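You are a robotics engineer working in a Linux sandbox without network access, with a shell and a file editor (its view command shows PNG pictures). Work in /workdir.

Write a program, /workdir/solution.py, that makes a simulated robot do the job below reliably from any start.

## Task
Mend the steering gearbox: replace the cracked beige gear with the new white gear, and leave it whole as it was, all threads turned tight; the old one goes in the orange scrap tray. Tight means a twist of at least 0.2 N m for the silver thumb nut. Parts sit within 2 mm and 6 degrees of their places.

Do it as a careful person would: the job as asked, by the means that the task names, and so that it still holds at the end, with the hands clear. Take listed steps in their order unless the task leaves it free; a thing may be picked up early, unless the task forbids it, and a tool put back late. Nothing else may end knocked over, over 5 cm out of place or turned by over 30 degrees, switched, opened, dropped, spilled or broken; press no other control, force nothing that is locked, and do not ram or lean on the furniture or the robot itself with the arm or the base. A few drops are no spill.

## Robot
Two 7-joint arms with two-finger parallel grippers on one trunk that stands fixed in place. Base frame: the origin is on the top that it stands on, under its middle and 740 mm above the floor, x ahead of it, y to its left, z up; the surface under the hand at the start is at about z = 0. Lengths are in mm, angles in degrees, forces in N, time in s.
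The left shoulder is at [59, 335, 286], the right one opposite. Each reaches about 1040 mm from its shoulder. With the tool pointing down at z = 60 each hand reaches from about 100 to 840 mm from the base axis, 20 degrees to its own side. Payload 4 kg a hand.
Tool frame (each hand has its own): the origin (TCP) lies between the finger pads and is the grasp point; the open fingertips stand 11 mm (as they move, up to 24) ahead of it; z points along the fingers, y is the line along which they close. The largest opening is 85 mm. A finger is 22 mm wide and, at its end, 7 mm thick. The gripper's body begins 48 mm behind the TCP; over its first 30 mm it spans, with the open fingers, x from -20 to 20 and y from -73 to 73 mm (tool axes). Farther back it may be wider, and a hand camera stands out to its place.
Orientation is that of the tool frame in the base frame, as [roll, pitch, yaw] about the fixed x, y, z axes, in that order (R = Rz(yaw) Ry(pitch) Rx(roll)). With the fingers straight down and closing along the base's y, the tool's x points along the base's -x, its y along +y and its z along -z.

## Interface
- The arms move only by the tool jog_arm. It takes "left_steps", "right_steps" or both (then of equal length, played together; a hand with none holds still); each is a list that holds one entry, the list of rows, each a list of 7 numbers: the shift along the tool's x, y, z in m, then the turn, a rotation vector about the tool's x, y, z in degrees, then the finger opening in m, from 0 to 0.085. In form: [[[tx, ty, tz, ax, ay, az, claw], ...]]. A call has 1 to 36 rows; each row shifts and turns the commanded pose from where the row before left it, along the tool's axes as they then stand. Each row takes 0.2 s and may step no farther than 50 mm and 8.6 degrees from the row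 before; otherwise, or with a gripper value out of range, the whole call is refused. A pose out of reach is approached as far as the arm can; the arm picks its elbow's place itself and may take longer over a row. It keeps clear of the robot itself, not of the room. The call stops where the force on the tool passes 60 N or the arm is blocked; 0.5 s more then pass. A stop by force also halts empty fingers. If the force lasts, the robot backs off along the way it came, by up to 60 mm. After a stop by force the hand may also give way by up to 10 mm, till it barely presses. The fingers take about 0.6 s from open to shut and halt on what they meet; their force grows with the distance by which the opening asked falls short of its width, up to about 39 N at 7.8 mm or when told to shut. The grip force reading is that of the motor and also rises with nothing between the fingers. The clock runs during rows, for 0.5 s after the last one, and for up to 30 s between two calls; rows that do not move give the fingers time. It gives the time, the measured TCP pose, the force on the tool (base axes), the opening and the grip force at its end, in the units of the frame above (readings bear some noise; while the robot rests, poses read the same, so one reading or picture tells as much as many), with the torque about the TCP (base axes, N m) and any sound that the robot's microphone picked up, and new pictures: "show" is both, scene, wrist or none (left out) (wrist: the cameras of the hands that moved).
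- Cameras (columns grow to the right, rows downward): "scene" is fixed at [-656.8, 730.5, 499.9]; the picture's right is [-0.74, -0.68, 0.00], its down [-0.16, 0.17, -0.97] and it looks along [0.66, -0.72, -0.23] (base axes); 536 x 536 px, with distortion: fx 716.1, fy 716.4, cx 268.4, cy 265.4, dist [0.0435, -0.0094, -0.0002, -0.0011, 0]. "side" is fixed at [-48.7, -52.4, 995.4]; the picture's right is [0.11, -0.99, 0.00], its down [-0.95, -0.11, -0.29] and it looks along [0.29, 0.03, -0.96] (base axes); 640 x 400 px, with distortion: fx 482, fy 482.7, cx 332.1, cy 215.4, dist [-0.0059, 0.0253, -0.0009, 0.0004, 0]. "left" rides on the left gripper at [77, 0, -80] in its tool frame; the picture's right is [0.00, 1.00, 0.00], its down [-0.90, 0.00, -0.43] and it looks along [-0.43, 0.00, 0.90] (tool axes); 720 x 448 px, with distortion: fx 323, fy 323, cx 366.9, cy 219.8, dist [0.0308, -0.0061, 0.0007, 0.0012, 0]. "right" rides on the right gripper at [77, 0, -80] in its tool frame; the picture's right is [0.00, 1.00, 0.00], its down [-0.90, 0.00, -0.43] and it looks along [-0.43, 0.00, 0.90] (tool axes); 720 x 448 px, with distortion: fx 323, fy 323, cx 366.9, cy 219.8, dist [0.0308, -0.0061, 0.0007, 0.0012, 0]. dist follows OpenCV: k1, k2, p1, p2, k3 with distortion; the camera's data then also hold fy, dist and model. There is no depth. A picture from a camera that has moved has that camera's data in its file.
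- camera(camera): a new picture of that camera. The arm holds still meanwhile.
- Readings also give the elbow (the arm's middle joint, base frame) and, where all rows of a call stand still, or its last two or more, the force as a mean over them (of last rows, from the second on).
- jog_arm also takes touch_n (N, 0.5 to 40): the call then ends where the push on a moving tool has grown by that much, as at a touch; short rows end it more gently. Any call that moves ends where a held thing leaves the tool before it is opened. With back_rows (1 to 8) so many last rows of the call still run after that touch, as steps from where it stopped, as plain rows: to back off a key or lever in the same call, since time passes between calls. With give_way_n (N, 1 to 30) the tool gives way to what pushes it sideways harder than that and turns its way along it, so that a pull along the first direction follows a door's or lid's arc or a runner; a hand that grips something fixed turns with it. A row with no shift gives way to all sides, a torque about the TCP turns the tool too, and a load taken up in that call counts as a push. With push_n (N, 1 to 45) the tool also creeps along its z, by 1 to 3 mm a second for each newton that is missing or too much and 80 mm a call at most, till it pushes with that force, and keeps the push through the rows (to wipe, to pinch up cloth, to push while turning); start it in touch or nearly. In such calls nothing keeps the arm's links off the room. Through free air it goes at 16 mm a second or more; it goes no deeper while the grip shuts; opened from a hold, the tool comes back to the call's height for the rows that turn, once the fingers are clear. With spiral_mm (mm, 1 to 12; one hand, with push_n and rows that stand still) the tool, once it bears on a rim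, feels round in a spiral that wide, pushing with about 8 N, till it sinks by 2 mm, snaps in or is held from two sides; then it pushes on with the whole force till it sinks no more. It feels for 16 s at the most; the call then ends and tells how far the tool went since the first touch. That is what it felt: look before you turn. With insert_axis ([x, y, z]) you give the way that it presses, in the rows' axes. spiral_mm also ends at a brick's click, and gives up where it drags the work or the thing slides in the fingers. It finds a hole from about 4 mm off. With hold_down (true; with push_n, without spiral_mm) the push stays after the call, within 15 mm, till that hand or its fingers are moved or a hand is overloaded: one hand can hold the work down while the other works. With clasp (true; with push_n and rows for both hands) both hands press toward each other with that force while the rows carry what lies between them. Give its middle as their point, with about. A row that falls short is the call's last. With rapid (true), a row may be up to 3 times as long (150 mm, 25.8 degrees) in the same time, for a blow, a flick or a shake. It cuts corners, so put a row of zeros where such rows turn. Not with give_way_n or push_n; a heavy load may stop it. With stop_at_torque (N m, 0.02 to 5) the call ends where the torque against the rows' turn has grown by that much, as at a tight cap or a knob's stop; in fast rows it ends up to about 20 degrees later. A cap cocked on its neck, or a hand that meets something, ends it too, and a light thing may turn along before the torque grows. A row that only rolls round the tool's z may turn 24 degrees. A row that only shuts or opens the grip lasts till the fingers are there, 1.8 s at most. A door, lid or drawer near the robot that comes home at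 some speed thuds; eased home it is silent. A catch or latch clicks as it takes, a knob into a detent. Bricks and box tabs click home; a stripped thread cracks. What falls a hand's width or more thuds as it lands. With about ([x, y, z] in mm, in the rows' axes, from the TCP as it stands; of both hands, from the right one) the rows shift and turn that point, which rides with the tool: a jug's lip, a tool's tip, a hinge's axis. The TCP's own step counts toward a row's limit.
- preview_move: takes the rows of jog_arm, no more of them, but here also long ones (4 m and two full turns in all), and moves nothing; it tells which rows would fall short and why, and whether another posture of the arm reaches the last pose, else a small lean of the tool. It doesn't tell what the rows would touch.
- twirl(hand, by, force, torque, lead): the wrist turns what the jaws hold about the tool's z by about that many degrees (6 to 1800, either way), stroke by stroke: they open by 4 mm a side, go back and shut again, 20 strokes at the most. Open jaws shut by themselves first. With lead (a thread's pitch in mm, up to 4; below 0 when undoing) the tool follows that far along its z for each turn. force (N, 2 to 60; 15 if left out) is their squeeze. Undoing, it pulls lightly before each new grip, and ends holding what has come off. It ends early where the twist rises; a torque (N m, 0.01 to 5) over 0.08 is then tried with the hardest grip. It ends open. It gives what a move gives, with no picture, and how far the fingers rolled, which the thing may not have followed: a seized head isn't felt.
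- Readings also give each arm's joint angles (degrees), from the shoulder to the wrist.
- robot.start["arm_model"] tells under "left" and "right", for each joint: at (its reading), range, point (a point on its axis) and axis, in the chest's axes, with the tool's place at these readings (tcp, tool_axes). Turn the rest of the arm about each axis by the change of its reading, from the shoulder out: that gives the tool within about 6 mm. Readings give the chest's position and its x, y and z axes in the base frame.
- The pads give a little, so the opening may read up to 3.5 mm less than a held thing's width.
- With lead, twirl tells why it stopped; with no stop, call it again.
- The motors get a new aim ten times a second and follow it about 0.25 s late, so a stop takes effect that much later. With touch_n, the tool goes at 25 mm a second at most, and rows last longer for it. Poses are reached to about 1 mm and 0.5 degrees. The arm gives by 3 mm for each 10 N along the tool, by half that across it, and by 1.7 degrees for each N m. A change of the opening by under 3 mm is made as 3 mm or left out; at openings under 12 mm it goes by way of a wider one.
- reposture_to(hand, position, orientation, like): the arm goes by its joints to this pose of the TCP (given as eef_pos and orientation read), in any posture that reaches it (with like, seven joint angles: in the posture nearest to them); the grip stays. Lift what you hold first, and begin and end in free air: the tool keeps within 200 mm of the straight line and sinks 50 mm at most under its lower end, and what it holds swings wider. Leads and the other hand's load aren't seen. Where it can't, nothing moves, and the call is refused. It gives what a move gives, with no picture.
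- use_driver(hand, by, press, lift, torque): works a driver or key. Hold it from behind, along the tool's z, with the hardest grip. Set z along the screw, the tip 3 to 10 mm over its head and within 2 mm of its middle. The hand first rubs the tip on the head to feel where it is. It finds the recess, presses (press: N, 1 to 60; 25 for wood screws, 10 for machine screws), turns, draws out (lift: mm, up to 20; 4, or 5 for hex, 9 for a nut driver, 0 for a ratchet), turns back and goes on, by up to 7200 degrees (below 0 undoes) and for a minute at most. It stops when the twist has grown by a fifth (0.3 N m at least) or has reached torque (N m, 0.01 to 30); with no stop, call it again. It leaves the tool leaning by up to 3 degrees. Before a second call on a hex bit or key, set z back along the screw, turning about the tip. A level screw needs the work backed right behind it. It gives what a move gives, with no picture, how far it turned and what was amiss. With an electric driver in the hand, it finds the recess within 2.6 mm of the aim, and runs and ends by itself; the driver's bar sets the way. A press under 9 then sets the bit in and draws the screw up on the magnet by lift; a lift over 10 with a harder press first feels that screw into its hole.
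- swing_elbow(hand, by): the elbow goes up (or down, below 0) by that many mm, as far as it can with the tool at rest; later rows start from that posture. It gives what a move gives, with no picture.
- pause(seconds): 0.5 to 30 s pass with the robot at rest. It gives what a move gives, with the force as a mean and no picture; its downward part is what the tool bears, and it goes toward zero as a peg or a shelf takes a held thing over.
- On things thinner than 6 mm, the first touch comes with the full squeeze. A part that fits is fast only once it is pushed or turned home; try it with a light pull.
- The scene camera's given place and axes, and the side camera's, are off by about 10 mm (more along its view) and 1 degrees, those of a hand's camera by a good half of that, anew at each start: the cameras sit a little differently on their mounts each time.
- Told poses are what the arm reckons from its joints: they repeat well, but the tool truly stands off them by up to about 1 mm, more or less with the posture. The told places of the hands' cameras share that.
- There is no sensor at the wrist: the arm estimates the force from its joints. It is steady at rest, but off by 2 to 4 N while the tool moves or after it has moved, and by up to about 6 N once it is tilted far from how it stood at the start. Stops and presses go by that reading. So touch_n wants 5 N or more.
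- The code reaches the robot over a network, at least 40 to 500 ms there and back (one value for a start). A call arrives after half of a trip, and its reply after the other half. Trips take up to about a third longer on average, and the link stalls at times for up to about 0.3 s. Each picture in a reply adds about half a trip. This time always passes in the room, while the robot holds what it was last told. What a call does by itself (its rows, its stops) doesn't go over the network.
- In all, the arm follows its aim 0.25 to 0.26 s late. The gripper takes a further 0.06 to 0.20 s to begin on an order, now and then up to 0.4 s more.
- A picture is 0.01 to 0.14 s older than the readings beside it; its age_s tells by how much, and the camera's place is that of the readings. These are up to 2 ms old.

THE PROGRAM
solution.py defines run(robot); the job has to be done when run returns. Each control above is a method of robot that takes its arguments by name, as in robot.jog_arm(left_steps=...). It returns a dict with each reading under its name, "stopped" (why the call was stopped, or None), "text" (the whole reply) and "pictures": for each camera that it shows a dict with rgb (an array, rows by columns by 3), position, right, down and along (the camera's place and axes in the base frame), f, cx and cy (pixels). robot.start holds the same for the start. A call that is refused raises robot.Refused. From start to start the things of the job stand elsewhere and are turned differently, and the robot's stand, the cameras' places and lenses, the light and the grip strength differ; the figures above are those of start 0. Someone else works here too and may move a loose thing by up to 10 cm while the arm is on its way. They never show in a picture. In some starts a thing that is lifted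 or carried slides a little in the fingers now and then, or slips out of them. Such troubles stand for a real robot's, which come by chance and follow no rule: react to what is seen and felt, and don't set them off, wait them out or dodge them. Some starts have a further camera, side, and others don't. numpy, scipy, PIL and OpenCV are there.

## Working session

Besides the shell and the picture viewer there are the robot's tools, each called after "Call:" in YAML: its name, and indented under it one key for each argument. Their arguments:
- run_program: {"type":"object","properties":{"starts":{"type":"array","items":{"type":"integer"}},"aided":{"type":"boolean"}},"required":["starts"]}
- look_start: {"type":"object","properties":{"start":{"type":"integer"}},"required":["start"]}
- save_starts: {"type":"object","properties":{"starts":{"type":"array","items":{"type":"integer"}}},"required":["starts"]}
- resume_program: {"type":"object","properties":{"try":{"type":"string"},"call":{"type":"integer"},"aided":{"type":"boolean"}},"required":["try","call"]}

Start 0 reads:
t: 0.0
left_eef_pos: [431.1, 159.8, 305.8]
left_orientation: [180.0, 0.0, 180.0]
left_ft_force: [0.0, 0.0, 0.0]
left_wrist_torque: [0.0, 0.0, 0.0]
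left_gripper_width: 85.2
left_grip_force: 0.2
left_joint angles: [-10.9, 20.9, -49.9, 88.9, 16.3, 77.7, 139.4]
left_elbow: [202.0, 365.0, 681.2]
right_eef_pos: [412.4, -203.1, 377.8]
right_orientation: [179.9, 0.1, -180.0]
right_ft_force: [0.0, 0.0, 0.0]
right_wrist_torque: [0.0, 0.0, 0.0]
right_gripper_width: 85.2
right_grip_force: 0.0
right_joint angles: [-28.0, 17.6, -65.3, 83.1, 15.9, 89.3, 143.6]
right_elbow: [162.9, -395.0, 688.9]
chest position: [-0.0, 0.0, 285.8]
chest axes: [[1.0, 0.0, 0.0], [0.0, 1.0, 0.0], [0.0, 0.0, 1.0]]
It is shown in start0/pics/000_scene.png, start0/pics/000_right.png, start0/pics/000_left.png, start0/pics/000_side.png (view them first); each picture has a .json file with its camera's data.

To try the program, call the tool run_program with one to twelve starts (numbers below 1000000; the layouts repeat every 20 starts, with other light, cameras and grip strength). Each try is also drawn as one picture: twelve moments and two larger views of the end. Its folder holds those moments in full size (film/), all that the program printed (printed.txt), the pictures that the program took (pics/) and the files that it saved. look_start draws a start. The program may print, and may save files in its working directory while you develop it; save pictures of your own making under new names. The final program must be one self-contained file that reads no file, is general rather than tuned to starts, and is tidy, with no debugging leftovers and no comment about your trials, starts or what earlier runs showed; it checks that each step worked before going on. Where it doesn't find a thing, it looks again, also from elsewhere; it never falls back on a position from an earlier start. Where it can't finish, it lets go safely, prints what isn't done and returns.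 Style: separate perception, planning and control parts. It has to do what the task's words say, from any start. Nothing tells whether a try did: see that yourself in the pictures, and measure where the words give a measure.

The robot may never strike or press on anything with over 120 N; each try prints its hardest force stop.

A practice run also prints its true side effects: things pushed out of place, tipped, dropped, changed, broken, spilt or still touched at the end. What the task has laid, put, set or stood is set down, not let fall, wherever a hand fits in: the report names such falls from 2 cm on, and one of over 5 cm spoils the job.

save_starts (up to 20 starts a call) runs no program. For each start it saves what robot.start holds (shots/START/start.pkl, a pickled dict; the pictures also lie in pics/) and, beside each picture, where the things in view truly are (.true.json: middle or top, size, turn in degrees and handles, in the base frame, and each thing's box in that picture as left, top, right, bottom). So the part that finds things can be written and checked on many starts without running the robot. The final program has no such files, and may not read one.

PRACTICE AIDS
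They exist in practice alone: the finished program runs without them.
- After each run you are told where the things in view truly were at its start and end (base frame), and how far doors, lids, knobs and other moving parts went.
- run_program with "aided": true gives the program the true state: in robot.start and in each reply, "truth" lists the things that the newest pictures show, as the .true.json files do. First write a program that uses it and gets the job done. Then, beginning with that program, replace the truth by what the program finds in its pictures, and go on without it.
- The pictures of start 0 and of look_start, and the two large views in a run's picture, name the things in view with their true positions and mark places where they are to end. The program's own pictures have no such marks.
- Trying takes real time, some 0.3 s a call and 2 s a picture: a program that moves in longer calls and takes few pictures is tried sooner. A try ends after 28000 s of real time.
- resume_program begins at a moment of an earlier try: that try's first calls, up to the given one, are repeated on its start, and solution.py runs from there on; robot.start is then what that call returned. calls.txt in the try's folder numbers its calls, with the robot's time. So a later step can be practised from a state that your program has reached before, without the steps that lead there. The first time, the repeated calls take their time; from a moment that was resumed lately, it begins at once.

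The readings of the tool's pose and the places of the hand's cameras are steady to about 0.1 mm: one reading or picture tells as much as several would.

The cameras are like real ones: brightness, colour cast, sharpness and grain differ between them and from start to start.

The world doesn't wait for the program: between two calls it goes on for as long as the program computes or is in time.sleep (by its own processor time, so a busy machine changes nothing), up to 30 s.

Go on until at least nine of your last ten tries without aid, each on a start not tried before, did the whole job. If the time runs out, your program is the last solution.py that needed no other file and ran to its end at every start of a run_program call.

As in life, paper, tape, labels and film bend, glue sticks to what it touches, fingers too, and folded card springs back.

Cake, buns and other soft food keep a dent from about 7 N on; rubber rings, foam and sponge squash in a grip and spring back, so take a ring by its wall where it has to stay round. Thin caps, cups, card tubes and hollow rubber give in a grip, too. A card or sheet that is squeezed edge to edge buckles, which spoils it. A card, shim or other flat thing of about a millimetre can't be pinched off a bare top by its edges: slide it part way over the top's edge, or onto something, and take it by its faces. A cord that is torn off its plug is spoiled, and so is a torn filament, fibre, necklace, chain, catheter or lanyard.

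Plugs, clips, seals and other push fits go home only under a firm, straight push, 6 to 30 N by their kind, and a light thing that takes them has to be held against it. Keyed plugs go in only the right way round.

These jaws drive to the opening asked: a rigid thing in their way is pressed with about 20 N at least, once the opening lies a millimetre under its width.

```bash
cd /workdir; ls -laR . | head -50; for f in start0/pics/*.json; do echo $f; cat $f; echo; done; nproc; free -g; python3 -V; pip list 2>/dev/null
```

```text
.:
total 16
drwxr-xr-x  4 agent agent 4096 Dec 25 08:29 .
drwxr-xr-x 22 root  root  4096 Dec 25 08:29 ..
drwxr-xr-x  2 agent agent 4096 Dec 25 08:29 pics
drwxr-xr-x  3 agent agent 4096 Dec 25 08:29 start0

./pics:
total 8
drwxr-xr-x 2 agent agent 4096 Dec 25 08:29 .
drwxr-xr-x 4 agent agent 4096 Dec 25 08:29 ..

./start0:
total 12
drwxr-xr-x 3 agent agent 4096 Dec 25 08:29 .
drwxr-xr-x 4 agent agent 4096 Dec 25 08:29 ..
drwxr-xr-x 2 agent agent 4096 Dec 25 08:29 pics

./start0/pics:
total 1428
drwxr-xr-x 2 agent agent   4096 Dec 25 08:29 .
drwxr-xr-x 3 agent agent   4096 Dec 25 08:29 ..
-rw-r--r-- 1 agent agent    272 Jan  1  1970 000_left.json
-rw-r--r-- 1 agent agent 366391 Jan  1  1970 000_left.png
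-rw-r--r-- 1 agent agent    268 Jan  1  1970 000_right.json
-rw-r--r-- 1 agent agent 340971 Jan  1  1970 000_right.png
-rw-r--r-- 1 agent agent    277 Jan  1  1970 000_scene.json
-rw-r--r-- 1 agent agent 360053 Jan  1  1970 000_scene.png
-rw-r--r-- 1 agent agent    272 Jan  1  1970 000_side.json
-rw-r--r-- 1 agent agent 362709 Jan  1  1970 000_side.png
start0/pics/000_left.json
{"position": [354.7, 159.6, 385.9], "right": [-0.0002, 1.0, -0.0006], "down": [0.9028, 0.0004, 0.4301], "along": [0.4301, -0.0005, -0.9028], "f": 323.0, "cx": 366.9, "cy": 219.8, "fy": 323.0, "dist": [0.0308, -0.0061, 0.0007, 0.0012, 0], "model": "radial", "age_s": 0.106}
start0/pics/000_right.json
{"position": [334.8, -202.9, 456.7], "right": [0.0, 1.0, 0.0004], "down": [0.9023, -0.0001, 0.4312], "along": [0.4311, 0.0004, -0.9023], "f": 323.0, "cx": 366.9, "cy": 219.8, "fy": 323.0, "dist": [0.0308, -0.0061, 0.0007, 0.0012, 0], "model": "radial", "age_s": 0.092}
start0/pics/000_scene.json
{"position": [-656.8, 730.5, 499.9], "right": [-0.7362, -0.6768, 0.0], "down": [-0.1551, 0.1687, -0.9734], "along": [0.6588, -0.7166, -0.2292], "f": 716.1, "cx": 268.4, "cy": 265.4, "fy": 716.4, "dist": [0.0435, -0.0094, -0.0002, -0.0011, 0], "model": "radial", "age_s": 0.082}
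start0/pics/000_side.json
{"position": [-48.7, -52.4, 995.4], "right": [0.1107, -0.9938, 0.0], "down": [-0.9511, -0.106, -0.2902], "along": [0.2884, 0.0321, -0.957], "f": 482.0, "cx": 332.1, "cy": 215.4, "fy": 482.7, "dist": [-0.0059, 0.0253, -0.0009, 0.0004, 0], "model": "radial", "age_s": 0.087}
2
               total        used        free      shared  buff/cache   available
Mem:               3           0           3           0           0           3
Swap:              0           0           0
Python 3.13.15
```

View /workdir/start0/pics/000_scene.png

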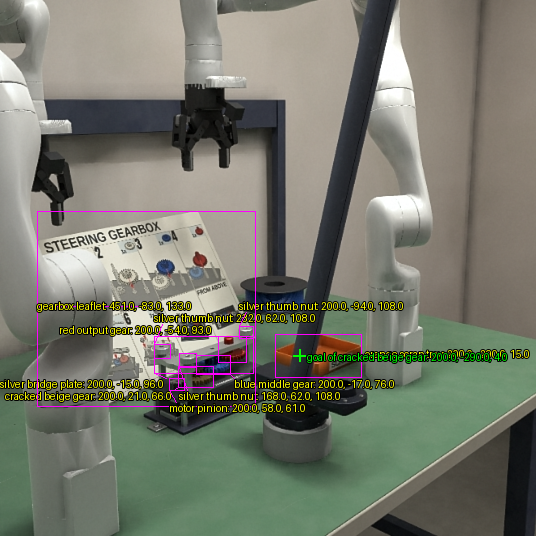

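View /workdir/start0/pics/000_right.png

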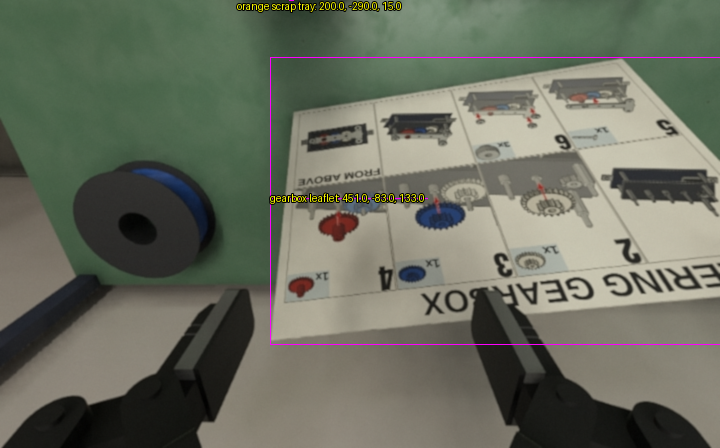

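View /workdir/start0/pics/000_left.png

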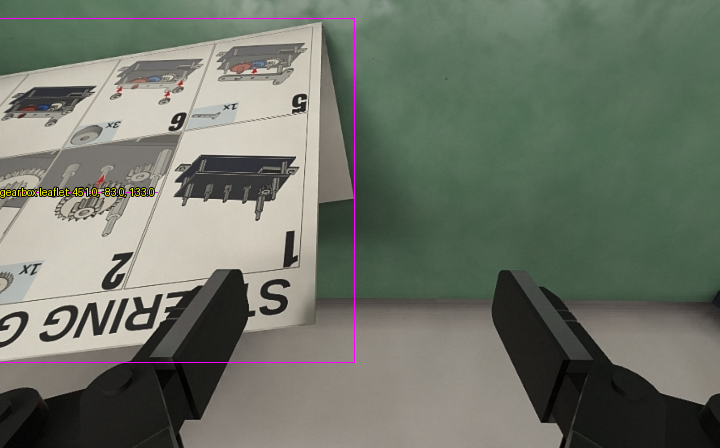

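View /workdir/start0/pics/000_side.png

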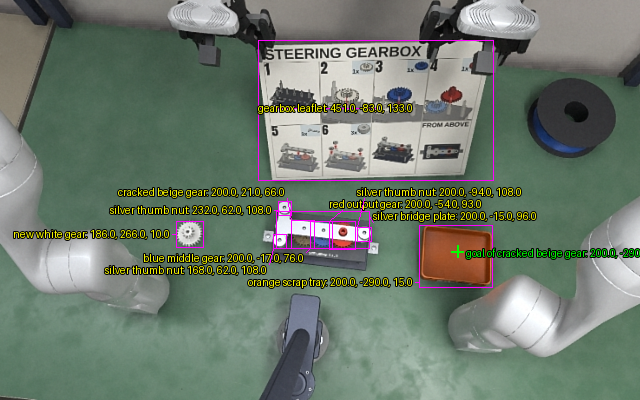

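Call:
save_starts:
  starts: [0,1,2,3,4,5,6,7,8,9,10,11,12,13,14,15,16,17,18,19]

```text
shots/0: start.pkl, pics/000_scene.true.json, pics/000_right.true.json, pics/000_left.true.json, pics/000_side.true.json
shots/1: start.pkl, pics/000_scene.true.json, pics/000_right.true.json, pics/000_left.true.json, pics/000_side.true.json
shots/2: start.pkl, pics/000_scene.true.json, pics/000_right.true.json, pics/000_left.true.json, pics/000_side.true.json
shots/3: start.pkl, pics/000_scene.true.json, pics/000_right.true.json, pics/000_left.true.json, pics/000_side.true.json
shots/4: start.pkl, pics/000_scene.true.json, pics/000_right.true.json, pics/000_left.true.json, pics/000_side.true.json
shots/5: start.pkl, pics/000_scene.true.json, pics/000_right.true.json, pics/000_left.true.json, pics/000_side.true.json
shots/6: start.pkl, pics/000_scene.true.json, pics/000_right.true.json, pics/000_left.true.json, pics/000_side.true.json
shots/7: start.pkl, pics/000_scene.true.json, pics/000_right.true.json, pics/000_left.true.json, pics/000_side.true.json
shots/8: start.pkl, pics/000_scene.true.json, pics/000_right.true.json, pics/000_left.true.json, pics/000_side.true.json
shots/9: start.pkl, pics/000_scene.true.json, pics/000_right.true.json, pics/000_left.true.json, pics/000_side.true.json
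shots/10: start.pkl, pics/000_scene.true.json, pics/000_right.true.json, pics/000_left.true.json, pics/000_side.true.json
shots/11: start.pkl, pics/000_scene.true.json, pics/000_right.true.json, pics/000_left.true.json, pics/000_side.true.json
shots/12: start.pkl, pics/000_scene.true.json, pics/000_right.true.json, pics/000_left.true.json, pics/000_side.true.json
shots/13: start.pkl, pics/000_scene.true.json, pics/000_right.true.json, pics/000_left.true.json, pics/000_side.true.json
shots/14: start.pkl, pics/000_scene.true.json, pics/000_right.true.json, pics/000_left.true.json, pics/000_side.true.json
shots/15: start.pkl, pics/000_scene.true.json, pics/000_right.true.json, pics/000_left.true.json, pics/000_side.true.json
shots/16: start.pkl, pics/000_scene.true.json, pics/000_right.true.json, pics/000_left.true.json, pics/000_side.true.json
shots/17: start.pkl, pics/000_scene.true.json, pics/000_right.true.json, pics/000_left.true.json, pics/000_side.true.json
shots/18: start.pkl, pics/000_scene.true.json, pics/000_right.true.json, pics/000_left.true.json, pics/000_side.true.json
shots/19: start.pkl, pics/000_scene.true.json, pics/000_right.true.json, pics/000_left.true.json, pics/000_side.true.json
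```

```bash
cd /workdir; ls -R shots/0 shots/1; cat shots/0/pics/000_side.true.json; echo; python3 -c "
import pickle
d=pickle.load(open('shots/0/start.pkl','rb'))
for k,v in d.items():
    if k=='pictures':
        for c,p in v.items(): print(c,{a:(b if a!='rgb' else b.shape) for a,b in p.items()})
    else: print(repr(k),':',v)
import numpy, scipy, cv2, PIL
print(numpy.__version__, scipy.__version__, cv2.__version__, PIL.__version__)
"
```

```text
shots/0:
pics
start.pkl

shots/0/pics:
000_left.json
000_left.png
000_left.true.json
000_right.json
000_right.png
000_right.true.json
000_scene.json
000_scene.png
000_scene.true.json
000_side.json
000_side.png
000_side.true.json

shots/1:
pics
start.pkl

shots/1/pics:
000_left.json
000_left.png
000_left.true.json
000_right.json
000_right.png
000_right.true.json
000_scene.json
000_scene.png
000_scene.true.json
000_side.json
000_side.png
000_side.true.json
{"time_s": 0.0, "things": [{"name": "new white gear", "centre": [186.0, 266.0, 10.0], "size": [56.0, 56.0, 20.0], "yaw": 3.0, "tilt": 0, "foot_top_z": [0.0, 20.0], "box": [176, 221, 203, 247]}, {"name": "blue middle gear", "centre": [200.0, -17.0, 76.0], "size": [56.0, 56.0, 20.0], "yaw": -90.0, "tilt": 0, "foot_top_z": [66.0, 86.0], "box": [310, 221, 332, 248]}, {"name": "red output gear", "centre": [200.0, -54.0, 93.0], "size": [56.0, 56.0, 34.0], "yaw": -90.0, "tilt": 0, "foot_top_z": [76.0, 110.0], "box": [329, 221, 355, 249]}, {"name": "silver bridge plate", "centre": [200.0, -15.0, 96.0], "size": [182.0, 86.0, 8.0], "yaw": -90.0, "tilt": 0, "foot_top_z": [92.0, 100.0], "box": [276, 211, 369, 248]}, {"name": "silver thumb nut", "centre": [168.0, 62.0, 108.0], "size": [25.0, 25.0, 16.0], "yaw": -90.0, "tilt": 0, "foot_top_z": [100.0, 116.0], "box": [273, 234, 286, 248]},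 {"name": "silver thumb nut", "centre": [232.0, 62.0, 108.0], "size": [25.0, 25.0, 16.0], "yaw": -90.0, "tilt": 0, "foot_top_z": [100.0, 116.0], "box": [278, 201, 291, 215]}, {"name": "silver thumb nut", "centre": [200.0, -94.0, 108.0], "size": [25.0, 25.0, 16.0], "yaw": -90.0, "tilt": 0, "foot_top_z": [100.0, 116.0], "box": [357, 227, 371, 241]}, {"name": "cracked beige gear", "centre": [200.0, 21.0, 66.0], "size": [56.0, 56.0, 20.0], "yaw": -90.0, "tilt": 0, "foot_top_z": [56.0, 76.0], "box": [291, 220, 314, 248]}, {"name": "scrap", "top": [200.0, -290.0, 4.0], "size": [134.0, 104.0], "yaw": -90.0}, {"name": "gearbox leaflet", "centre": [451.0, -83.0, 133.0], "size": [420.0, 193.0, 265.0], "yaw": -82.0, "tilt": 0, "foot_top_z": [0.0, 265.0], "box": [258, 40, 493, 180]}, {"name": "motor pinion", "centre": [200.0, 58.0, 61.0], "moves": "turns", "axis": [0.0, 0.0, 1.0], "pivot": [200.0, 58.0, 54.0], "now": 0.0, "shut_open": [0.0, 360.0]}, {"name": "orange scrap tray", "centre": [200.0, -290.0, 15.0], "size": [140.0, 110.0, 30.0], "yaw": -90.0, "tilt": 0, "foot_top_z": [0.0, 30.0], "box": [419, 225, 492, 287]}]}
'stopped' : None
'text' : t: 0.0
left_eef_pos: [431.1, 159.8, 305.8]
left_orientation: [180.0, 0.0, 180.0]
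left_ft_force: [0.0, 0.0, 0.0]
left_wrist_torque: [0.0, 0.0, 0.0]
left_gripper_width: 85.2
left_grip_force: 0.2
left_joint angles: [-10.9, 20.9, -49.9, 88.9, 16.3, 77.7, 139.4]
left_elbow: [202.0, 365.0, 681.2]
right_eef_pos: [412.4, -203.1, 377.8]
right_orientation: [179.9, 0.1, -180.0]
right_ft_force: [0.0, 0.0, 0.0]
right_wrist_torque: [0.0, 0.0, 0.0]
right_gripper_width: 85.2
right_grip_force: 0.0
right_joint angles: [-28.0, 17.6, -65.3, 83.1, 15.9, 89.3, 143.6]
right_elbow: [162.9, -395.0, 688.9]
chest position: [-0.0, 0.0, 285.8]
chest axes: [[1.0, 0.0, 0.0], [0.0, 1.0, 0.0], [0.0, 0.0, 1.0]]
't' : 0.0
'left_eef_pos' : [431.1, 159.8, 305.8]
'left_orientation' : [180.0, 0.0, 180.0]
'left_ft_force' : [0.0, 0.0, 0.0]
'left_wrist_torque' : [0.0, 0.0, 0.0]
'left_gripper_width' : 85.2
'left_grip_force' : 0.2
'left_joint angles' : [-10.9, 20.9, -49.9, 88.9, 16.3, 77.7, 139.4]
'left_elbow' : [202.0, 365.0, 681.2]
'right_eef_pos' : [412.4, -203.1, 377.8]
'right_orientation' : [179.9, 0.1, -180.0]
'right_ft_force' : [0.0, 0.0, 0.0]
'right_wrist_torque' : [0.0, 0.0, 0.0]
'right_gripper_width' : 85.2
'right_grip_force' : 0.0
'right_joint angles' : [-28.0, 17.6, -65.3, 83.1, 15.9, 89.3, 143.6]
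'right_elbow' : [162.9, -395.0, 688.9]
'chest position' : [-0.0, 0.0, 285.8]
'chest axes' : [[1.0, 0.0, 0.0], [0.0, 1.0, 0.0], [0.0, 0.0, 1.0]]
scene {'position': array([-656.8,  730.5,  499.9]), 'right': array([-0.7362, -0.6768,  0.    ]), 'down': array([-0.1551,  0.1687, -0.9734]), 'along': array([ 0.6588, -0.7166, -0.2292]), 'f': 716.1, 'cx': 268.4, 'cy': 265.4, 'fy': 716.4, 'dist': array([ 0.0435, -0.0094, -0.0002, -0.0011,  0.    ]), 'model': 'radial', 'age_s': 0.082, 'rgb': (536, 536, 3)}
right {'position': array([ 334.8, -202.9,  456.7]), 'right': array([0.e+00, 1.e+00, 4.e-04]), 'down': array([ 9.023e-01, -1.000e-04,  4.312e-01]), 'along': array([ 4.311e-01,  4.000e-04, -9.023e-01]), 'f': 323.0, 'cx': 366.9, 'cy': 219.8, 'fy': 323.0, 'dist': array([ 0.0308, -0.0061,  0.0007,  0.0012,  0.    ]), 'model': 'radial', 'age_s': 0.092, 'rgb': (448, 720, 3)}
left {'position': array([354.7, 159.6, 385.9]), 'right': array([-2.e-04,  1.e+00, -6.e-04]), 'down': array([9.028e-01, 4.000e-04, 4.301e-01]), 'along': array([ 4.301e-01, -5.000e-04, -9.028e-01]), 'f': 323.0, 'cx': 366.9, 'cy': 219.8, 'fy': 323.0, 'dist': array([ 0.0308, -0.0061,  0.0007,  0.0012,  0.    ]), 'model': 'radial', 'age_s': 0.106, 'rgb': (448, 720, 3)}
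side {'position': array([-48.7, -52.4, 995.4]), 'right': array([ 0.1107, -0.9938,  0.    ]), 'down': array([-0.9511, -0.106 , -0.2902]), 'along': array([ 0.2884,  0.0321, -0.957 ]), 'f': 482.0, 'cx': 332.1, 'cy': 215.4, 'fy': 482.7, 'dist': array([-0.0059,  0.0253, -0.0009,  0.0004,  0.    ]), 'model': 'radial', 'age_s': 0.087, 'rgb': (400, 640, 3)}
'arm_model' : {'left': {'at': [-10.9, 20.95, -49.92, 88.94, 16.26, 77.69, 139.38], 'range': [[-175.0, 175.0], [-126.0, 126.0], [-175.0, 175.0], [2.0, 145.0], [-175.0, 175.0], [-117.0, 117.0], [-175.0, 175.0]], 'point': [[60.0, 330.0, -128.3], [59.0, 335.3, 0.0], [131.6, 355.8, 196.5], [201.8, 365.1, 394.7], [352.6, 227.6, 352.1], [431.1, 160.0, 329.6], [431.0, 159.9, 162.1]], 'axis': [[0.0, 0.0, -1.0], [-0.1891, 0.982, 0.0], [0.351, 0.0676, 0.9339], [0.58, 0.7673, -0.2735], [0.7415, -0.6363, -0.2128], [0.6512, 0.7589, 0.0], [0.0003, -0.0003, -1.0]], 'slides': [False, False, False, False, False, False, False], 'tcp': [431.0, 159.8, 20.1], 'tool_axes': [[-1.0, 0.0003, -0.0003], [0.0003, 1.0, -0.0003], [0.0003, -0.0003, -1.0]]}, 'right': {'at': [-28.02, 17.55, -65.27, 83.08, 15.89, 89.32, 143.62], 'range': [[-175.0, 175.0], [-126.0, 126.0], [-175.0, 175.0], [2.0, 145.0], [-175.0, 175.0], [-117.0, 117.0], [-175.0, 175.0]], 'point': [[60.0, -330.0, -128.3], [57.5, -334.7, 0.0], [110.5, -370.2, 200.6], [162.9, -395.0, 403.0], [327.1, -266.5, 402.5], [412.3, -203.6, 401.4], [412.4, -203.3, 234.0]], 'axis': [[0.0, 0.0, 1.0], [0.4698, 0.8828, 0.0], [-0.2662, 0.1417, -0.9534], [-0.5679, 0.7762, 0.2739], [-0.8053, -0.5928, 0.0105], [-0.5929, 0.8053, 0.0001], [-0.0011, -0.0009, 1.0]], 'slides': [False, False, False, False, False, False, False], 'tcp': [412.5, -203.2, 91.9], 'tool_axes': [[-1.0, 0.0004, -0.0011], [0.0004, 1.0, 0.0009], [0.0011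, 0.0009, -1.0]]}}
2.3.5 1.16.1 4.12.0 12.3.0
```

```bash
cd /workdir; cat > summ.py <<'E'
import pickle, json, glob, sys
for s in (map(int,sys.argv[1:]) if len(sys.argv)>1 else range(20)):
    d=pickle.load(open(f'shots/{s}/start.pkl','rb'))
    th={}
    for f in glob.glob(f'shots/{s}/pics/*.true.json'):
        for t in json.load(open(f))['things']:
            th[(t['name'],tuple(t.get('centre',t.get('top'))))]=t
    print('== start',s,list(d['pictures']), 'L',d['left_eef_pos'],d['left_orientation'],'R',d['right_eef_pos'],d['right_orientation'],d['chest position'])
    print('   scene',d['pictures']['scene']['position'],d['pictures']['scene']['rgb'].shape,'side',d['pictures'].get('side',{}).get('position'), 'hand', d['pictures']['left']['rgb'].shape, d['pictures']['left']['f'])
    for k in sorted(th):
        t=th[k]; print('   ',k[0],k[1],t.get('size'),t.get('yaw'))
E
python3 summ.py
```

```text
== start 0 ['scene', 'right', 'left', 'side'] L [431.1, 159.8, 305.8] [180.0, 0.0, 180.0] R [412.4, -203.1, 377.8] [179.9, 0.1, -180.0] [-0.0, 0.0, 285.8]
   scene [-656.8  730.5  499.9] (536, 536, 3) side [-48.7 -52.4 995.4] hand (448, 720, 3) 323.0
    blue middle gear (200.0, -17.0, 76.0) [56.0, 56.0, 20.0] -90.0
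    cracked beige gear (200.0, 21.0, 66.0) [56.0, 56.0, 20.0] -90.0
    gearbox leaflet (451.0, -83.0, 133.0) [420.0, 193.0, 265.0] -82.0
    motor pinion (200.0, 58.0, 61.0) None None
    new white gear (186.0, 266.0, 10.0) [56.0, 56.0, 20.0] 3.0
    orange scrap tray (200.0, -290.0, 15.0) [140.0, 110.0, 30.0] -90.0
    red output gear (200.0, -54.0, 93.0) [56.0, 56.0, 34.0] -90.0
    scrap (200.0, -290.0, 4.0) [134.0, 104.0] -90.0
    silver bridge plate (200.0, -15.0, 96.0) [182.0, 86.0, 8.0] -90.0
    silver thumb nut (168.0, 62.0, 108.0) [25.0, 25.0, 16.0] -90.0
    silver thumb nut (200.0, -94.0, 108.0) [25.0, 25.0, 16.0] -90.0
    silver thumb nut (232.0, 62.0, 108.0) [25.0, 25.0, 16.0] -90.0
== start 1 ['scene', 'right', 'left', 'side'] L [412.7, 628.3, 341.3] [-179.9, 0.0, -180.0] R [376.3, 4.5, 297.0] [-180.0, 0.0, 179.9] [0.1, -0.0, 285.8]
   scene [-258.  -441.6  330.8] (536, 536, 3) side [  11.7  307.6 1053. ] hand (448, 720, 3) 323.0
    blue filament spool (640.0, -230.0, 28.0) [170.0, 162.0, 56.0] 180.0
    blue middle gear (300.0, 283.0, 76.0) [56.0, 56.0, 20.0] -90.0
    cracked beige gear (300.0, 321.0, 66.0) [56.0, 56.0, 20.0] -90.0
    gearbox leaflet (544.0, 190.0, 133.0) [420.0, 193.0, 265.0] -95.0
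    motor pinion (300.0, 358.0, 61.0) None None
    new white gear (174.0, 288.0, 10.0) [56.0, 56.0, 20.0] -167.0
    orange scrap tray (300.0, 10.0, 15.0) [140.0, 110.0, 30.0] -90.0
    red output gear (300.0, 246.0, 93.0) [56.0, 56.0, 34.0] -90.0
    scrap (300.0, 10.0, 4.0) [134.0, 104.0] -90.0
    silver bridge plate (300.0, 285.0, 96.0) [182.0, 86.0, 8.0] -90.0
    silver thumb nut (268.0, 362.0, 108.0) [25.0, 25.0, 16.0] -90.0
    silver thumb nut (300.0, 206.0, 108.0) [25.0, 25.0, 16.0] -90.0
    silver thumb nut (332.0, 362.0, 108.0) [25.0, 25.0, 16.0] -90.0
== start 2 ['scene', 'right', 'left', 'side'] L [395.5, 507.4, 363.9] [180.0, 0.1, 179.9] R [369.1, 72.8, 320.3] [-180.0, -0.1, 179.9] [-0.0, 0.1, 285.8]
   scene [ 271.4 -638.9  478.6] (536, 536, 3) side [ -59.1  100.2 1041.4] hand (448, 720, 3) 323.0
    blue middle gear (300.0, 183.0, 76.0) [56.0, 56.0, 20.0] -90.0
    cracked beige gear (300.0, 221.0, 66.0) [56.0, 56.0, 20.0] -90.0
    gearbox leaflet (602.0, 79.0, 133.0) [420.0, 193.0, 265.0] -76.0
    motor pinion (300.0, 258.0, 61.0) None None
    new white gear (178.0, 372.0, 10.0) [56.0, 56.0, 20.0] 85.0
    orange scrap tray (287.0, 7.0, 15.0) [140.0, 110.0, 30.0] 157.0
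    red output gear (300.0, 146.0, 93.0) [56.0, 56.0, 34.0] -90.0
    scrap (287.0, 7.0, 4.0) [134.0, 104.0] 157.0
    silver bridge plate (300.0, 185.0, 96.0) [182.0, 86.0, 8.0] -90.0
    silver thumb nut (268.0, 262.0, 108.0) [25.0, 25.0, 16.0] -90.0
    silver thumb nut (300.0, 106.0, 108.0) [25.0, 25.0, 16.0] -90.0
    silver thumb nut (332.0, 262.0, 108.0) [25.0, 25.0, 16.0] -90.0
== start 3 ['scene', 'right', 'left', 'side'] L [405.9, 492.6, 381.7] [179.9, 0.0, 179.9] R [375.6, 15.6, 355.9] [179.9, 0.0, -180.0] [0.1, -0.0, 285.8]
   scene [ 433.9 -649.6  529.1] (536, 536, 3) side [ -82.4  282.9 1065.2] hand (448, 720, 3) 323.0
    blue middle gear (150.0, 133.0, 76.0) [56.0, 56.0, 20.0] -90.0
    cracked beige gear (150.0, 171.0, 66.0) [56.0, 56.0, 20.0] -90.0
    gearbox leaflet (471.0, 113.0, 133.0) [420.0, 193.0, 265.0] -90.0
    motor pinion (150.0, 208.0, 61.0) None None
    new white gear (256.0, 215.0, 10.0) [56.0, 56.0, 20.0] -92.0
    orange scrap tray (150.0, -140.0, 15.0) [140.0, 110.0, 30.0] -90.0
    red output gear (150.0, 96.0, 93.0) [56.0, 56.0, 34.0] -90.0
    scrap (150.0, -140.0, 4.0) [134.0, 104.0] -90.0
    silver bridge plate (150.0, 135.0, 96.0) [182.0, 86.0, 8.0] -90.0
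    silver thumb nut (118.0, 212.0, 108.0) [25.0, 25.0, 16.0] -90.0
    silver thumb nut (150.0, 56.0, 108.0) [25.0, 25.0, 16.0] -90.0
    silver thumb nut (182.0, 212.0, 108.0) [25.0, 25.0, 16.0] -90.0
== start 4 ['scene', 'right', 'left', 'side'] L [543.1, -16.9, 315.8] [180.0, 0.0, 179.9] R [415.1, -550.3, 380.8] [-180.0, 0.0, -180.0] [0.0, 0.1, 285.8]
   scene [  -38.5 -1157.7   407.3] (536, 536, 3) side [ 427.9 -225.9 1069.8] hand (448, 720, 3) 323.0
    blue middle gear (300.0, -317.0, 76.0) [56.0, 56.0, 20.0] -90.0
    cracked beige gear (300.0, -279.0, 66.0) [56.0, 56.0, 20.0] -90.0
    gearbox leaflet (516.0, -208.0, 133.0) [420.0, 193.0, 265.0] -84.0
    motor pinion (300.0, -242.0, 61.0) None None
    new white gear (185.0, -172.0, 10.0) [56.0, 56.0, 20.0] -178.0
    orange scrap tray (300.0, -590.0, 15.0) [140.0, 110.0, 30.0] -90.0
    red output gear (300.0, -354.0, 93.0) [56.0, 56.0, 34.0] -90.0
    scrap (300.0, -590.0, 4.0) [134.0, 104.0] -90.0
    silver bridge plate (300.0, -315.0, 96.0) [182.0, 86.0, 8.0] -90.0
    silver thumb nut (268.0, -238.0, 108.0) [25.0, 25.0, 16.0] -90.0
    silver thumb nut (300.0, -394.0, 108.0) [25.0, 25.0, 16.0] -90.0
    silver thumb nut (332.0, -238.0, 108.0) [25.0, 25.0, 16.0] -90.0
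== start 5 ['scene', 'right', 'left', 'side'] L [371.5, 454.6, 326.5] [-180.0, 0.0, -180.0] R [376.1, 0.9, 358.1] [180.0, 0.0, 180.0] [-0.0, -0.1, 285.9]
   scene [-155.8  940.1  518. ] (536, 536, 3) side [133.3   4.1 986.4] hand (448, 720, 3) 323.0
    blue middle gear (300.0, 283.0, 76.0) [56.0, 56.0, 20.0] -90.0
    cracked beige gear (300.0, 321.0, 66.0) [56.0, 56.0, 20.0] -90.0
    gearbox leaflet (519.0, 357.0, 133.0) [420.0, 193.0, 265.0] -103.0
    motor pinion (300.0, 358.0, 61.0) None None
    new white gear (287.0, 561.0, 10.0) [56.0, 56.0, 20.0] 166.0
    orange scrap tray (300.0, 10.0, 15.0) [140.0, 110.0, 30.0] -90.0
    red output gear (300.0, 246.0, 93.0) [56.0, 56.0, 34.0] -90.0
    scrap (300.0, 10.0, 4.0) [134.0, 104.0] -90.0
    silver bridge plate (300.0, 285.0, 96.0) [182.0, 86.0, 8.0] -90.0
    silver thumb nut (268.0, 362.0, 108.0) [25.0, 25.0, 16.0] -90.0
    silver thumb nut (300.0, 206.0, 108.0) [25.0, 25.0, 16.0] -90.0
    silver thumb nut (332.0, 362.0, 108.0) [25.0, 25.0, 16.0] -90.0
== start 6 ['scene', 'right', 'left', 'side'] L [443.4, 450.8, 327.2] [179.9, 0.0, 179.9] R [372.3, -49.5, 341.4] [-180.0, 0.0, -180.0] [0.0, 0.0, 285.8]
   scene [-579.4  527.8  404.7] (536, 536, 3) side [-102.1 -102.  1034.6] hand (448, 720, 3) 323.0
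    blue middle gear (150.0, 83.0, 76.0) [56.0, 56.0, 20.0] -90.0
    cracked beige gear (150.0, 121.0, 66.0) [56.0, 56.0, 20.0] -90.0
    gearbox leaflet (461.0, 39.0, 133.0) [420.0, 193.0, 265.0] -74.0
    motor pinion (150.0, 158.0, 61.0) None None
    new white gear (246.0, 119.0, 10.0) [56.0, 56.0, 20.0] 60.0
    orange scrap tray (150.0, -190.0, 15.0) [140.0, 110.0, 30.0] -90.0
    red output gear (150.0, 46.0, 93.0) [56.0, 56.0, 34.0] -90.0
    scrap (150.0, -190.0, 4.0) [134.0, 104.0] -90.0
    silver bridge plate (150.0, 85.0, 96.0) [182.0, 86.0, 8.0] -90.0
    silver thumb nut (118.0, 162.0, 108.0) [25.0, 25.0, 16.0] -90.0
    silver thumb nut (150.0, 6.0, 108.0) [25.0, 25.0, 16.0] -90.0
    silver thumb nut (182.0, 162.0, 108.0) [25.0, 25.0, 16.0] -90.0
== start 7 ['scene', 'right', 'left', 'side'] L [437.5, 143.7, 295.2] [-179.9, 0.2, 180.0] R [370.0, -272.2, 383.4] [-180.0, 0.0, -179.9] [0.1, 0.0, 285.8]
   scene [332.6 698.9 537. ] (536, 536, 3) side [-88.9 123.1 976.3] hand (448, 720, 3) 323.0
    blue middle gear (200.0, -17.0, 76.0) [56.0, 56.0, 20.0] -90.0
    cracked beige gear (200.0, 21.0, 66.0) [56.0, 56.0, 20.0] -90.0
    gearbox leaflet (495.0, -93.0, 133.0) [420.0, 193.0, 265.0] -105.0
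    motor pinion (200.0, 58.0, 61.0) None None
    new white gear (173.0, 184.0, 10.0) [56.0, 56.0, 20.0] 11.0
    orange scrap tray (200.0, -290.0, 15.0) [140.0, 110.0, 30.0] -90.0
    red output gear (200.0, -54.0, 93.0) [56.0, 56.0, 34.0] -90.0
    scrap (200.0, -290.0, 4.0) [134.0, 104.0] -90.0
    silver bridge plate (200.0, -15.0, 96.0) [182.0, 86.0, 8.0] -90.0
    silver thumb nut (168.0, 62.0, 108.0) [25.0, 25.0, 16.0] -90.0
    silver thumb nut (200.0, -94.0, 108.0) [25.0, 25.0, 16.0] -90.0
    silver thumb nut (232.0, 62.0, 108.0) [25.0, 25.0, 16.0] -90.0
== start 8 ['scene', 'right', 'left', 'side'] L [452.2, 518.9, 336.9] [179.9, 0.0, 179.9] R [376.0, 18.5, 272.1] [180.0, 0.0, -180.0] [0.1, 0.3, 285.8]
   scene [ 496.  -672.   403.1] (536, 536, 3) side [-129.5  291.5 1052.4] hand (448, 720, 3) 323.0
    blue middle gear (150.0, 133.0, 76.0) [56.0, 56.0, 20.0] -90.0
    cracked beige gear (150.0, 171.0, 66.0) [56.0, 56.0, 20.0] -90.0
    gearbox leaflet (474.0, 59.0, 133.0) [420.0, 193.0, 265.0] -84.0
    motor pinion (150.0, 208.0, 61.0) None None
    new white gear (281.0, 64.0, 10.0) [56.0, 56.0, 20.0] -45.0
    orange scrap tray (150.0, -140.0, 15.0) [140.0, 110.0, 30.0] -90.0
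    red output gear (150.0, 96.0, 93.0) [56.0, 56.0, 34.0] -90.0
    scrap (150.0, -140.0, 4.0) [134.0, 104.0] -90.0
    silver bridge plate (150.0, 135.0, 96.0) [182.0, 86.0, 8.0] -90.0
    silver thumb nut (118.0, 212.0, 108.0) [25.0, 25.0, 16.0] -90.0
    silver thumb nut (150.0, 56.0, 108.0) [25.0, 25.0, 16.0] -90.0
    silver thumb nut (182.0, 212.0, 108.0) [25.0, 25.0, 16.0] -90.0
== start 9 ['scene', 'right', 'left', 'side'] L [459.5, 16.4, 392.5] [180.0, 0.0, 180.0] R [362.3, -283.5, 350.0] [-180.0, 0.1, 180.0] [0.0, 0.1, 285.7]
   scene [-507.2  312.1  419.8] (536, 536, 3) side [-143.8  -93.6  953.2] hand (448, 720, 3) 323.0
    blue filament spool (540.0, -530.0, 28.0) [170.0, 162.0, 56.0] 180.0
    blue middle gear (200.0, -17.0, 76.0) [56.0, 56.0, 20.0] -90.0
    cracked beige gear (200.0, 21.0, 66.0) [56.0, 56.0, 20.0] -90.0
    gearbox leaflet (458.0, 87.0, 133.0) [420.0, 193.0, 265.0] -72.0
    motor pinion (200.0, 58.0, 61.0) None None
    new white gear (93.0, 14.0, 10.0) [56.0, 56.0, 20.0] 3.0
    orange scrap tray (200.0, -290.0, 15.0) [140.0, 110.0, 30.0] -90.0
    red output gear (200.0, -54.0, 93.0) [56.0, 56.0, 34.0] -90.0
    scrap (200.0, -290.0, 4.0) [134.0, 104.0] -90.0
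    silver bridge plate (200.0, -15.0, 96.0) [182.0, 86.0, 8.0] -90.0
    silver thumb nut (168.0, 62.0, 108.0) [25.0, 25.0, 16.0] -90.0
    silver thumb nut (200.0, -94.0, 108.0) [25.0, 25.0, 16.0] -90.0
    silver thumb nut (232.0, 62.0, 108.0) [25.0, 25.0, 16.0] -90.0
== start 10 ['scene', 'right', 'left', 'side'] L [406.0, 423.0, 337.7] [180.0, 0.0, -180.0] R [375.9, 18.3, 345.1] [-180.0, 0.0, 179.9] [-0.1, -0.0, 285.6]
   scene [-188.9 1371.5  386.5] (536, 536, 3) side [ 355.1  153.5 1026.2] hand (448, 720, 3) 323.0
    blue middle gear (300.0, 283.0, 76.0) [56.0, 56.0, 20.0] -90.0
    cracked beige gear (300.0, 321.0, 66.0) [56.0, 56.0, 20.0] -90.0
    gearbox leaflet (513.0, 306.0, 133.0) [420.0, 193.0, 265.0] -102.0
    motor pinion (300.0, 358.0, 61.0) None None
    new white gear (222.0, 540.0, 10.0) [56.0, 56.0, 20.0] -149.0
    orange scrap tray (300.0, 10.0, 15.0) [140.0, 110.0, 30.0] -90.0
    red output gear (300.0, 246.0, 93.0) [56.0, 56.0, 34.0] -90.0
    scrap (300.0, 10.0, 4.0) [134.0, 104.0] -90.0
    silver bridge plate (300.0, 285.0, 96.0) [182.0, 86.0, 8.0] -90.0
    silver thumb nut (268.0, 362.0, 108.0) [25.0, 25.0, 16.0] -90.0
    silver thumb nut (300.0, 206.0, 108.0) [25.0, 25.0, 16.0] -90.0
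    silver thumb nut (332.0, 362.0, 108.0) [25.0, 25.0, 16.0] -90.0
== start 11 ['scene', 'right', 'left', 'side'] L [417.0, 348.6, 326.6] [-180.0, 0.1, -180.0] R [374.3, -35.8, 355.8] [180.0, 0.0, 179.9] [0.1, 0.0, 285.9]
   scene [-485.3 -573.2  445.8] (536, 536, 3) side [-106.3   50.9 1075.6] hand (448, 720, 3) 323.0
    blue middle gear (150.0, 33.0, 76.0) [56.0, 56.0, 20.0] -90.0
    cracked beige gear (150.0, 71.0, 66.0) [56.0, 56.0, 20.0] -90.0
    gearbox leaflet (421.0, 120.0, 133.0) [420.0, 193.0, 265.0] -94.0
    motor pinion (150.0, 108.0, 61.0) None None
    new white gear (-2.0, 232.0, 10.0) [56.0, 56.0, 20.0] -89.0
    orange scrap tray (116.0, -136.0, 15.0) [140.0, 110.0, 30.0] -31.0
    red output gear (150.0, -4.0, 93.0) [56.0, 56.0, 34.0] -90.0
    scrap (116.0, -136.0, 4.0) [134.0, 104.0] -31.0
    silver bridge plate (150.0, 35.0, 96.0) [182.0, 86.0, 8.0] -90.0
    silver thumb nut (118.0, 112.0, 108.0) [25.0, 25.0, 16.0] -90.0
    silver thumb nut (150.0, -44.0, 108.0) [25.0, 25.0, 16.0] -90.0
    silver thumb nut (182.0, 112.0, 108.0) [25.0, 25.0, 16.0] -90.0
== start 12 ['scene', 'right', 'left', 'side'] L [369.9, 69.4, 391.4] [-180.0, 0.0, -180.0] R [463.5, -283.6, 316.3] [180.0, 0.0, 179.9] [0.0, 0.0, 285.8]
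   scene [-709.3 -728.1  594.2] (536, 536, 3) side [  13.5  140.  1006.9] hand (448, 720, 3) 323.0
    blue filament spool (540.0, -530.0, 28.0) [170.0, 162.0, 56.0] 180.0
    blue middle gear (200.0, -17.0, 76.0) [56.0, 56.0, 20.0] -90.0
    cracked beige gear (200.0, 21.0, 66.0) [56.0, 56.0, 20.0] -90.0
    gearbox leaflet (509.0, 58.0, 133.0) [420.0, 193.0, 265.0] -106.0
    motor pinion (200.0, 58.0, 61.0) None None
    new white gear (297.0, 134.0, 10.0) [56.0, 56.0, 20.0] -81.0
    orange scrap tray (200.0, -290.0, 15.0) [140.0, 110.0, 30.0] -90.0
    red output gear (200.0, -54.0, 93.0) [56.0, 56.0, 34.0] -90.0
    scrap (200.0, -290.0, 4.0) [134.0, 104.0] -90.0
    silver bridge plate (200.0, -15.0, 96.0) [182.0, 86.0, 8.0] -90.0
    silver thumb nut (168.0, 62.0, 108.0) [25.0, 25.0, 16.0] -90.0
    silver thumb nut (200.0, -94.0, 108.0) [25.0, 25.0, 16.0] -90.0
    silver thumb nut (232.0, 62.0, 108.0) [25.0, 25.0, 16.0] -90.0
== start 13 ['scene', 'right', 'left', 'side'] L [393.6, 488.0, 376.3] [180.0, 0.0, -180.0] R [374.7, 33.9, 272.0] [180.0, 0.0, 180.0] [-0.0, 0.1, 285.9]
   scene [-293.6 -622.9  570.1] (536, 536, 3) side [-206.8  163.2 1086.8] hand (448, 720, 3) 323.0
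    blue middle gear (150.0, 133.0, 76.0) [56.0, 56.0, 20.0] -90.0
    cracked beige gear (150.0, 171.0, 66.0) [56.0, 56.0, 20.0] -90.0
    gearbox leaflet (469.0, 122.0, 133.0) [420.0, 193.0, 265.0] -103.0
    motor pinion (150.0, 208.0, 61.0) None None
    new white gear (16.0, 150.0, 10.0) [56.0, 56.0, 20.0] -150.0
    orange scrap tray (150.0, -140.0, 15.0) [140.0, 110.0, 30.0] -90.0
    red output gear (150.0, 96.0, 93.0) [56.0, 56.0, 34.0] -90.0
    scrap (150.0, -140.0, 4.0) [134.0, 104.0] -90.0
    silver bridge plate (150.0, 135.0, 96.0) [182.0, 86.0, 8.0] -90.0
    silver thumb nut (118.0, 212.0, 108.0) [25.0, 25.0, 16.0] -90.0
    silver thumb nut (150.0, 56.0, 108.0) [25.0, 25.0, 16.0] -90.0
    silver thumb nut (182.0, 212.0, 108.0) [25.0, 25.0, 16.0] -90.0
== start 14 ['scene', 'right', 'left', 'side'] L [435.1, 147.5, 297.6] [-180.0, -0.1, -179.9] R [412.1, -204.0, 376.2] [180.0, 0.2, -179.9] [-0.2, -0.0, 285.7]
   scene [ 186.3 -808.2  506.3] (536, 536, 3) side [  30.4  -21.5 1008.8] hand (448, 720, 3) 323.0
    blue middle gear (200.0, -17.0, 76.0) [56.0, 56.0, 20.0] -90.0
    cracked beige gear (200.0, 21.0, 66.0) [56.0, 56.0, 20.0] -90.0
    gearbox leaflet (441.0, 62.0, 133.0) [420.0, 193.0, 265.0] -72.0
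    new white gear (128.0, 220.0, 10.0) [56.0, 56.0, 20.0] 129.0
    orange scrap tray (200.0, -290.0, 15.0) [140.0, 110.0, 30.0] -90.0
    red output gear (200.0, -54.0, 93.0) [56.0, 56.0, 34.0] -90.0
    scrap (200.0, -290.0, 4.0) [134.0, 104.0] -90.0
    silver bridge plate (200.0, -15.0, 96.0) [182.0, 86.0, 8.0] -90.0
    silver thumb nut (168.0, 62.0, 108.0) [25.0, 25.0, 16.0] -90.0
    silver thumb nut (200.0, -94.0, 108.0) [25.0, 25.0, 16.0] -90.0
    silver thumb nut (232.0, 62.0, 108.0) [25.0, 25.0, 16.0] -90.0
== start 15 ['scene', 'right', 'left', 'side'] L [434.5, 149.3, 334.8] [-179.9, 0.1, 179.9] R [421.2, -184.9, 337.6] [-180.0, 0.0, 180.0] [0.1, 0.1, 285.7]
   scene [-532.3 -923.2  441.1] (536, 536, 3) side [ -55.1 -116.9  993.8] hand (448, 720, 3) 323.0
    blue middle gear (200.0, -17.0, 76.0) [56.0, 56.0, 20.0] -90.0
    cracked beige gear (200.0, 21.0, 66.0) [56.0, 56.0, 20.0] -90.0
    gearbox leaflet (484.0, 3.0, 133.0) [420.0, 193.0, 265.0] -88.0
    motor pinion (200.0, 58.0, 61.0) None None
    new white gear (229.0, 273.0, 10.0) [56.0, 56.0, 20.0] -126.0
    orange scrap tray (200.0, -290.0, 15.0) [140.0, 110.0, 30.0] -90.0
    red output gear (200.0, -54.0, 93.0) [56.0, 56.0, 34.0] -90.0
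    scrap (200.0, -290.0, 4.0) [134.0, 104.0] -90.0
    silver bridge plate (200.0, -15.0, 96.0) [182.0, 86.0, 8.0] -90.0
    silver thumb nut (168.0, 62.0, 108.0) [25.0, 25.0, 16.0] -90.0
    silver thumb nut (200.0, -94.0, 108.0) [25.0, 25.0, 16.0] -90.0
    silver thumb nut (232.0, 62.0, 108.0) [25.0, 25.0, 16.0] -90.0
== start 16 ['scene', 'right', 'left', 'side'] L [363.9, 95.3, 343.0] [180.0, 0.0, -180.0] R [363.2, -281.9, 346.0] [-180.0, 0.0, 180.0] [-0.1, 0.0, 285.9]
   scene [-417.   605.9  362.9] (536, 536, 3) side [-255.5  149.3 1345.3] hand (448, 720, 3) 323.0
    blue filament spool (540.0, -530.0, 28.0) [170.0, 162.0, 56.0] 180.0
    blue middle gear (200.0, -17.0, 76.0) [56.0, 56.0, 20.0] -90.0
    cracked beige gear (200.0, 21.0, 66.0) [56.0, 56.0, 20.0] -90.0
    gearbox leaflet (498.0, 125.0, 133.0) [420.0, 193.0, 265.0] -84.0
    motor pinion (200.0, 58.0, 61.0) None None
    new white gear (94.0, 158.0, 10.0) [56.0, 56.0, 20.0] 11.0
    orange scrap tray (200.0, -290.0, 15.0) [140.0, 110.0, 30.0] -90.0
    red output gear (200.0, -54.0, 93.0) [56.0, 56.0, 34.0] -90.0
    scrap (200.0, -290.0, 4.0) [134.0, 104.0] -90.0
    silver bridge plate (200.0, -15.0, 96.0) [182.0, 86.0, 8.0] -90.0
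    silver thumb nut (168.0, 62.0, 108.0) [25.0, 25.0, 16.0] -90.0
    silver thumb nut (200.0, -94.0, 108.0) [25.0, 25.0, 16.0] -90.0
    silver thumb nut (232.0, 62.0, 108.0) [25.0, 25.0, 16.0] -90.0
== start 17 ['scene', 'right', 'left', 'side'] L [452.8, 82.3, 335.7] [-180.0, 0.1, 179.9] R [477.9, -259.1, 321.0] [-180.0, 0.1, 179.9] [-0.0, -0.0, 285.9]
   scene [-692.2  504.7  663.3] (536, 536, 3) side [ -3.1 -22.2 995. ] hand (448, 720, 3) 323.0
    blue filament spool (540.0, -530.0, 28.0) [170.0, 162.0, 56.0] 180.0
    blue middle gear (200.0, -17.0, 76.0) [56.0, 56.0, 20.0] -90.0
    cracked beige gear (200.0, 21.0, 66.0) [56.0, 56.0, 20.0] -90.0
    gearbox leaflet (471.0, -108.0, 133.0) [420.0, 193.0, 265.0] -77.0
    motor pinion (200.0, 58.0, 61.0) None None
    new white gear (247.0, 185.0, 10.0) [56.0, 56.0, 20.0] 88.0
    orange scrap tray (200.0, -290.0, 15.0) [140.0, 110.0, 30.0] -90.0
    red output gear (200.0, -54.0, 93.0) [56.0, 56.0, 34.0] -90.0
    scrap (200.0, -290.0, 4.0) [134.0, 104.0] -90.0
    silver bridge plate (200.0, -15.0, 96.0) [182.0, 86.0, 8.0] -90.0
    silver thumb nut (168.0, 62.0, 108.0) [25.0, 25.0, 16.0] -90.0
    silver thumb nut (200.0, -94.0, 108.0) [25.0, 25.0, 16.0] -90.0
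    silver thumb nut (232.0, 62.0, 108.0) [25.0, 25.0, 16.0] -90.0
== start 18 ['scene', 'right', 'left', 'side'] L [459.5, -17.5, 395.2] [180.0, 0.0, 179.9] R [353.0, -499.0, 365.5] [-180.0, -0.1, 179.8] [0.0, -0.2, 285.9]
   scene [-218.2 -984.   435.8] (536, 536, 3) side [  60.9 -117.4 1002.6] hand (448, 720, 3) 323.0
    blue middle gear (300.0, -317.0, 76.0) [56.0, 56.0, 20.0] -90.0
    cracked beige gear (300.0, -279.0, 66.0) [56.0, 56.0, 20.0] -90.0
    gearbox leaflet (580.0, -326.0, 133.0) [420.0, 193.0, 265.0] -108.0
    motor pinion (300.0, -242.0, 61.0) None None
    new white gear (264.0, -81.0, 10.0) [56.0, 56.0, 20.0] 173.0
    orange scrap tray (300.0, -590.0, 15.0) [140.0, 110.0, 30.0] -90.0
    red output gear (300.0, -354.0, 93.0) [56.0, 56.0, 34.0] -90.0
    scrap (300.0, -590.0, 4.0) [134.0, 104.0] -90.0
    silver bridge plate (300.0, -315.0, 96.0) [182.0, 86.0, 8.0] -90.0
    silver thumb nut (268.0, -238.0, 108.0) [25.0, 25.0, 16.0] -90.0
    silver thumb nut (300.0, -394.0, 108.0) [25.0, 25.0, 16.0] -90.0
    silver thumb nut (332.0, -238.0, 108.0) [25.0, 25.0, 16.0] -90.0
== start 19 ['scene', 'right', 'left', 'side'] L [537.4, 81.0, 337.7] [180.0, 0.0, 180.0] R [468.9, -415.5, 348.4] [180.0, 0.0, 180.0] [-0.0, 0.0, 286.0]
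   scene [-219.3  501.7  441.8] (536, 536, 3) side [-1134.7  1700.9  1573.9] hand (448, 720, 3) 323.0
    blue filament spool (540.0, -530.0, 28.0) [170.0, 162.0, 56.0] 180.0
    blue middle gear (200.0, -17.0, 76.0) [56.0, 56.0, 20.0] -90.0
    cracked beige gear (200.0, 21.0, 66.0) [56.0, 56.0, 20.0] -90.0
    gearbox leaflet (460.0, -1.0, 133.0) [420.0, 193.0, 265.0] -87.0
    motor pinion (200.0, 58.0, 61.0) None None
    new white gear (301.0, 5.0, 10.0) [56.0, 56.0, 20.0] -12.0
    red output gear (200.0, -54.0, 93.0) [56.0, 56.0, 34.0] -90.0
    scrap (200.0, -290.0, 4.0) [134.0, 104.0] -90.0
    silver bridge plate (200.0, -15.0, 96.0) [182.0, 86.0, 8.0] -90.0
    silver thumb nut (168.0, 62.0, 108.0) [25.0, 25.0, 16.0] -90.0
    silver thumb nut (200.0, -94.0, 108.0) [25.0, 25.0, 16.0] -90.0
    silver thumb nut (232.0, 62.0, 108.0) [25.0, 25.0, 16.0] -90.0
```

```bash
cd /workdir; mkdir -p v; cat > mont.py <<'E'
import sys, cv2, numpy as np
def mont(ims, cols, out, w=None, labels=None):
    ims=[cv2.imread(i) if isinstance(i,str) else i for i in ims]
    if w: ims=[cv2.resize(i,(w,int(i.shape[0]*w/i.shape[1])),interpolation=cv2.INTER_AREA if w<i.shape[1] else cv2.INTER_CUBIC) for i in ims]
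    H=max(i.shape[0] for i in ims); W=max(i.shape[1] for i in ims)
    rows=(len(ims)+cols-1)//cols
    M=np.zeros((rows*H,cols*W,3),np.uint8)
    for k,i in enumerate(ims):
        r,c=divmod(k,cols); M[r*H:r*H+i.shape[0],c*W:c*W+i.shape[1]]=i
        if labels: cv2.putText(M,str(labels[k]),(c*W+4,r*H+16),0,0.5,(0,255,255),1)
    cv2.imwrite(out,M)
if __name__=='__main__':
    mont(sys.argv[4:],int(sys.argv[2]),sys.argv[1],int(sys.argv[3]) or None,[a.split('/')[-1] for a in sys.argv[4:]])
E
python3 -c "
from mont import mont
mont([f'shots/{s}/pics/000_side.png' for s in range(20)],4,'v/side.png',480,list(range(20)))
mont([f'shots/{s}/pics/000_scene.png' for s in range(20)],5,'v/scene.png',380,list(range(20)))
"
```

```text
(no output)
```

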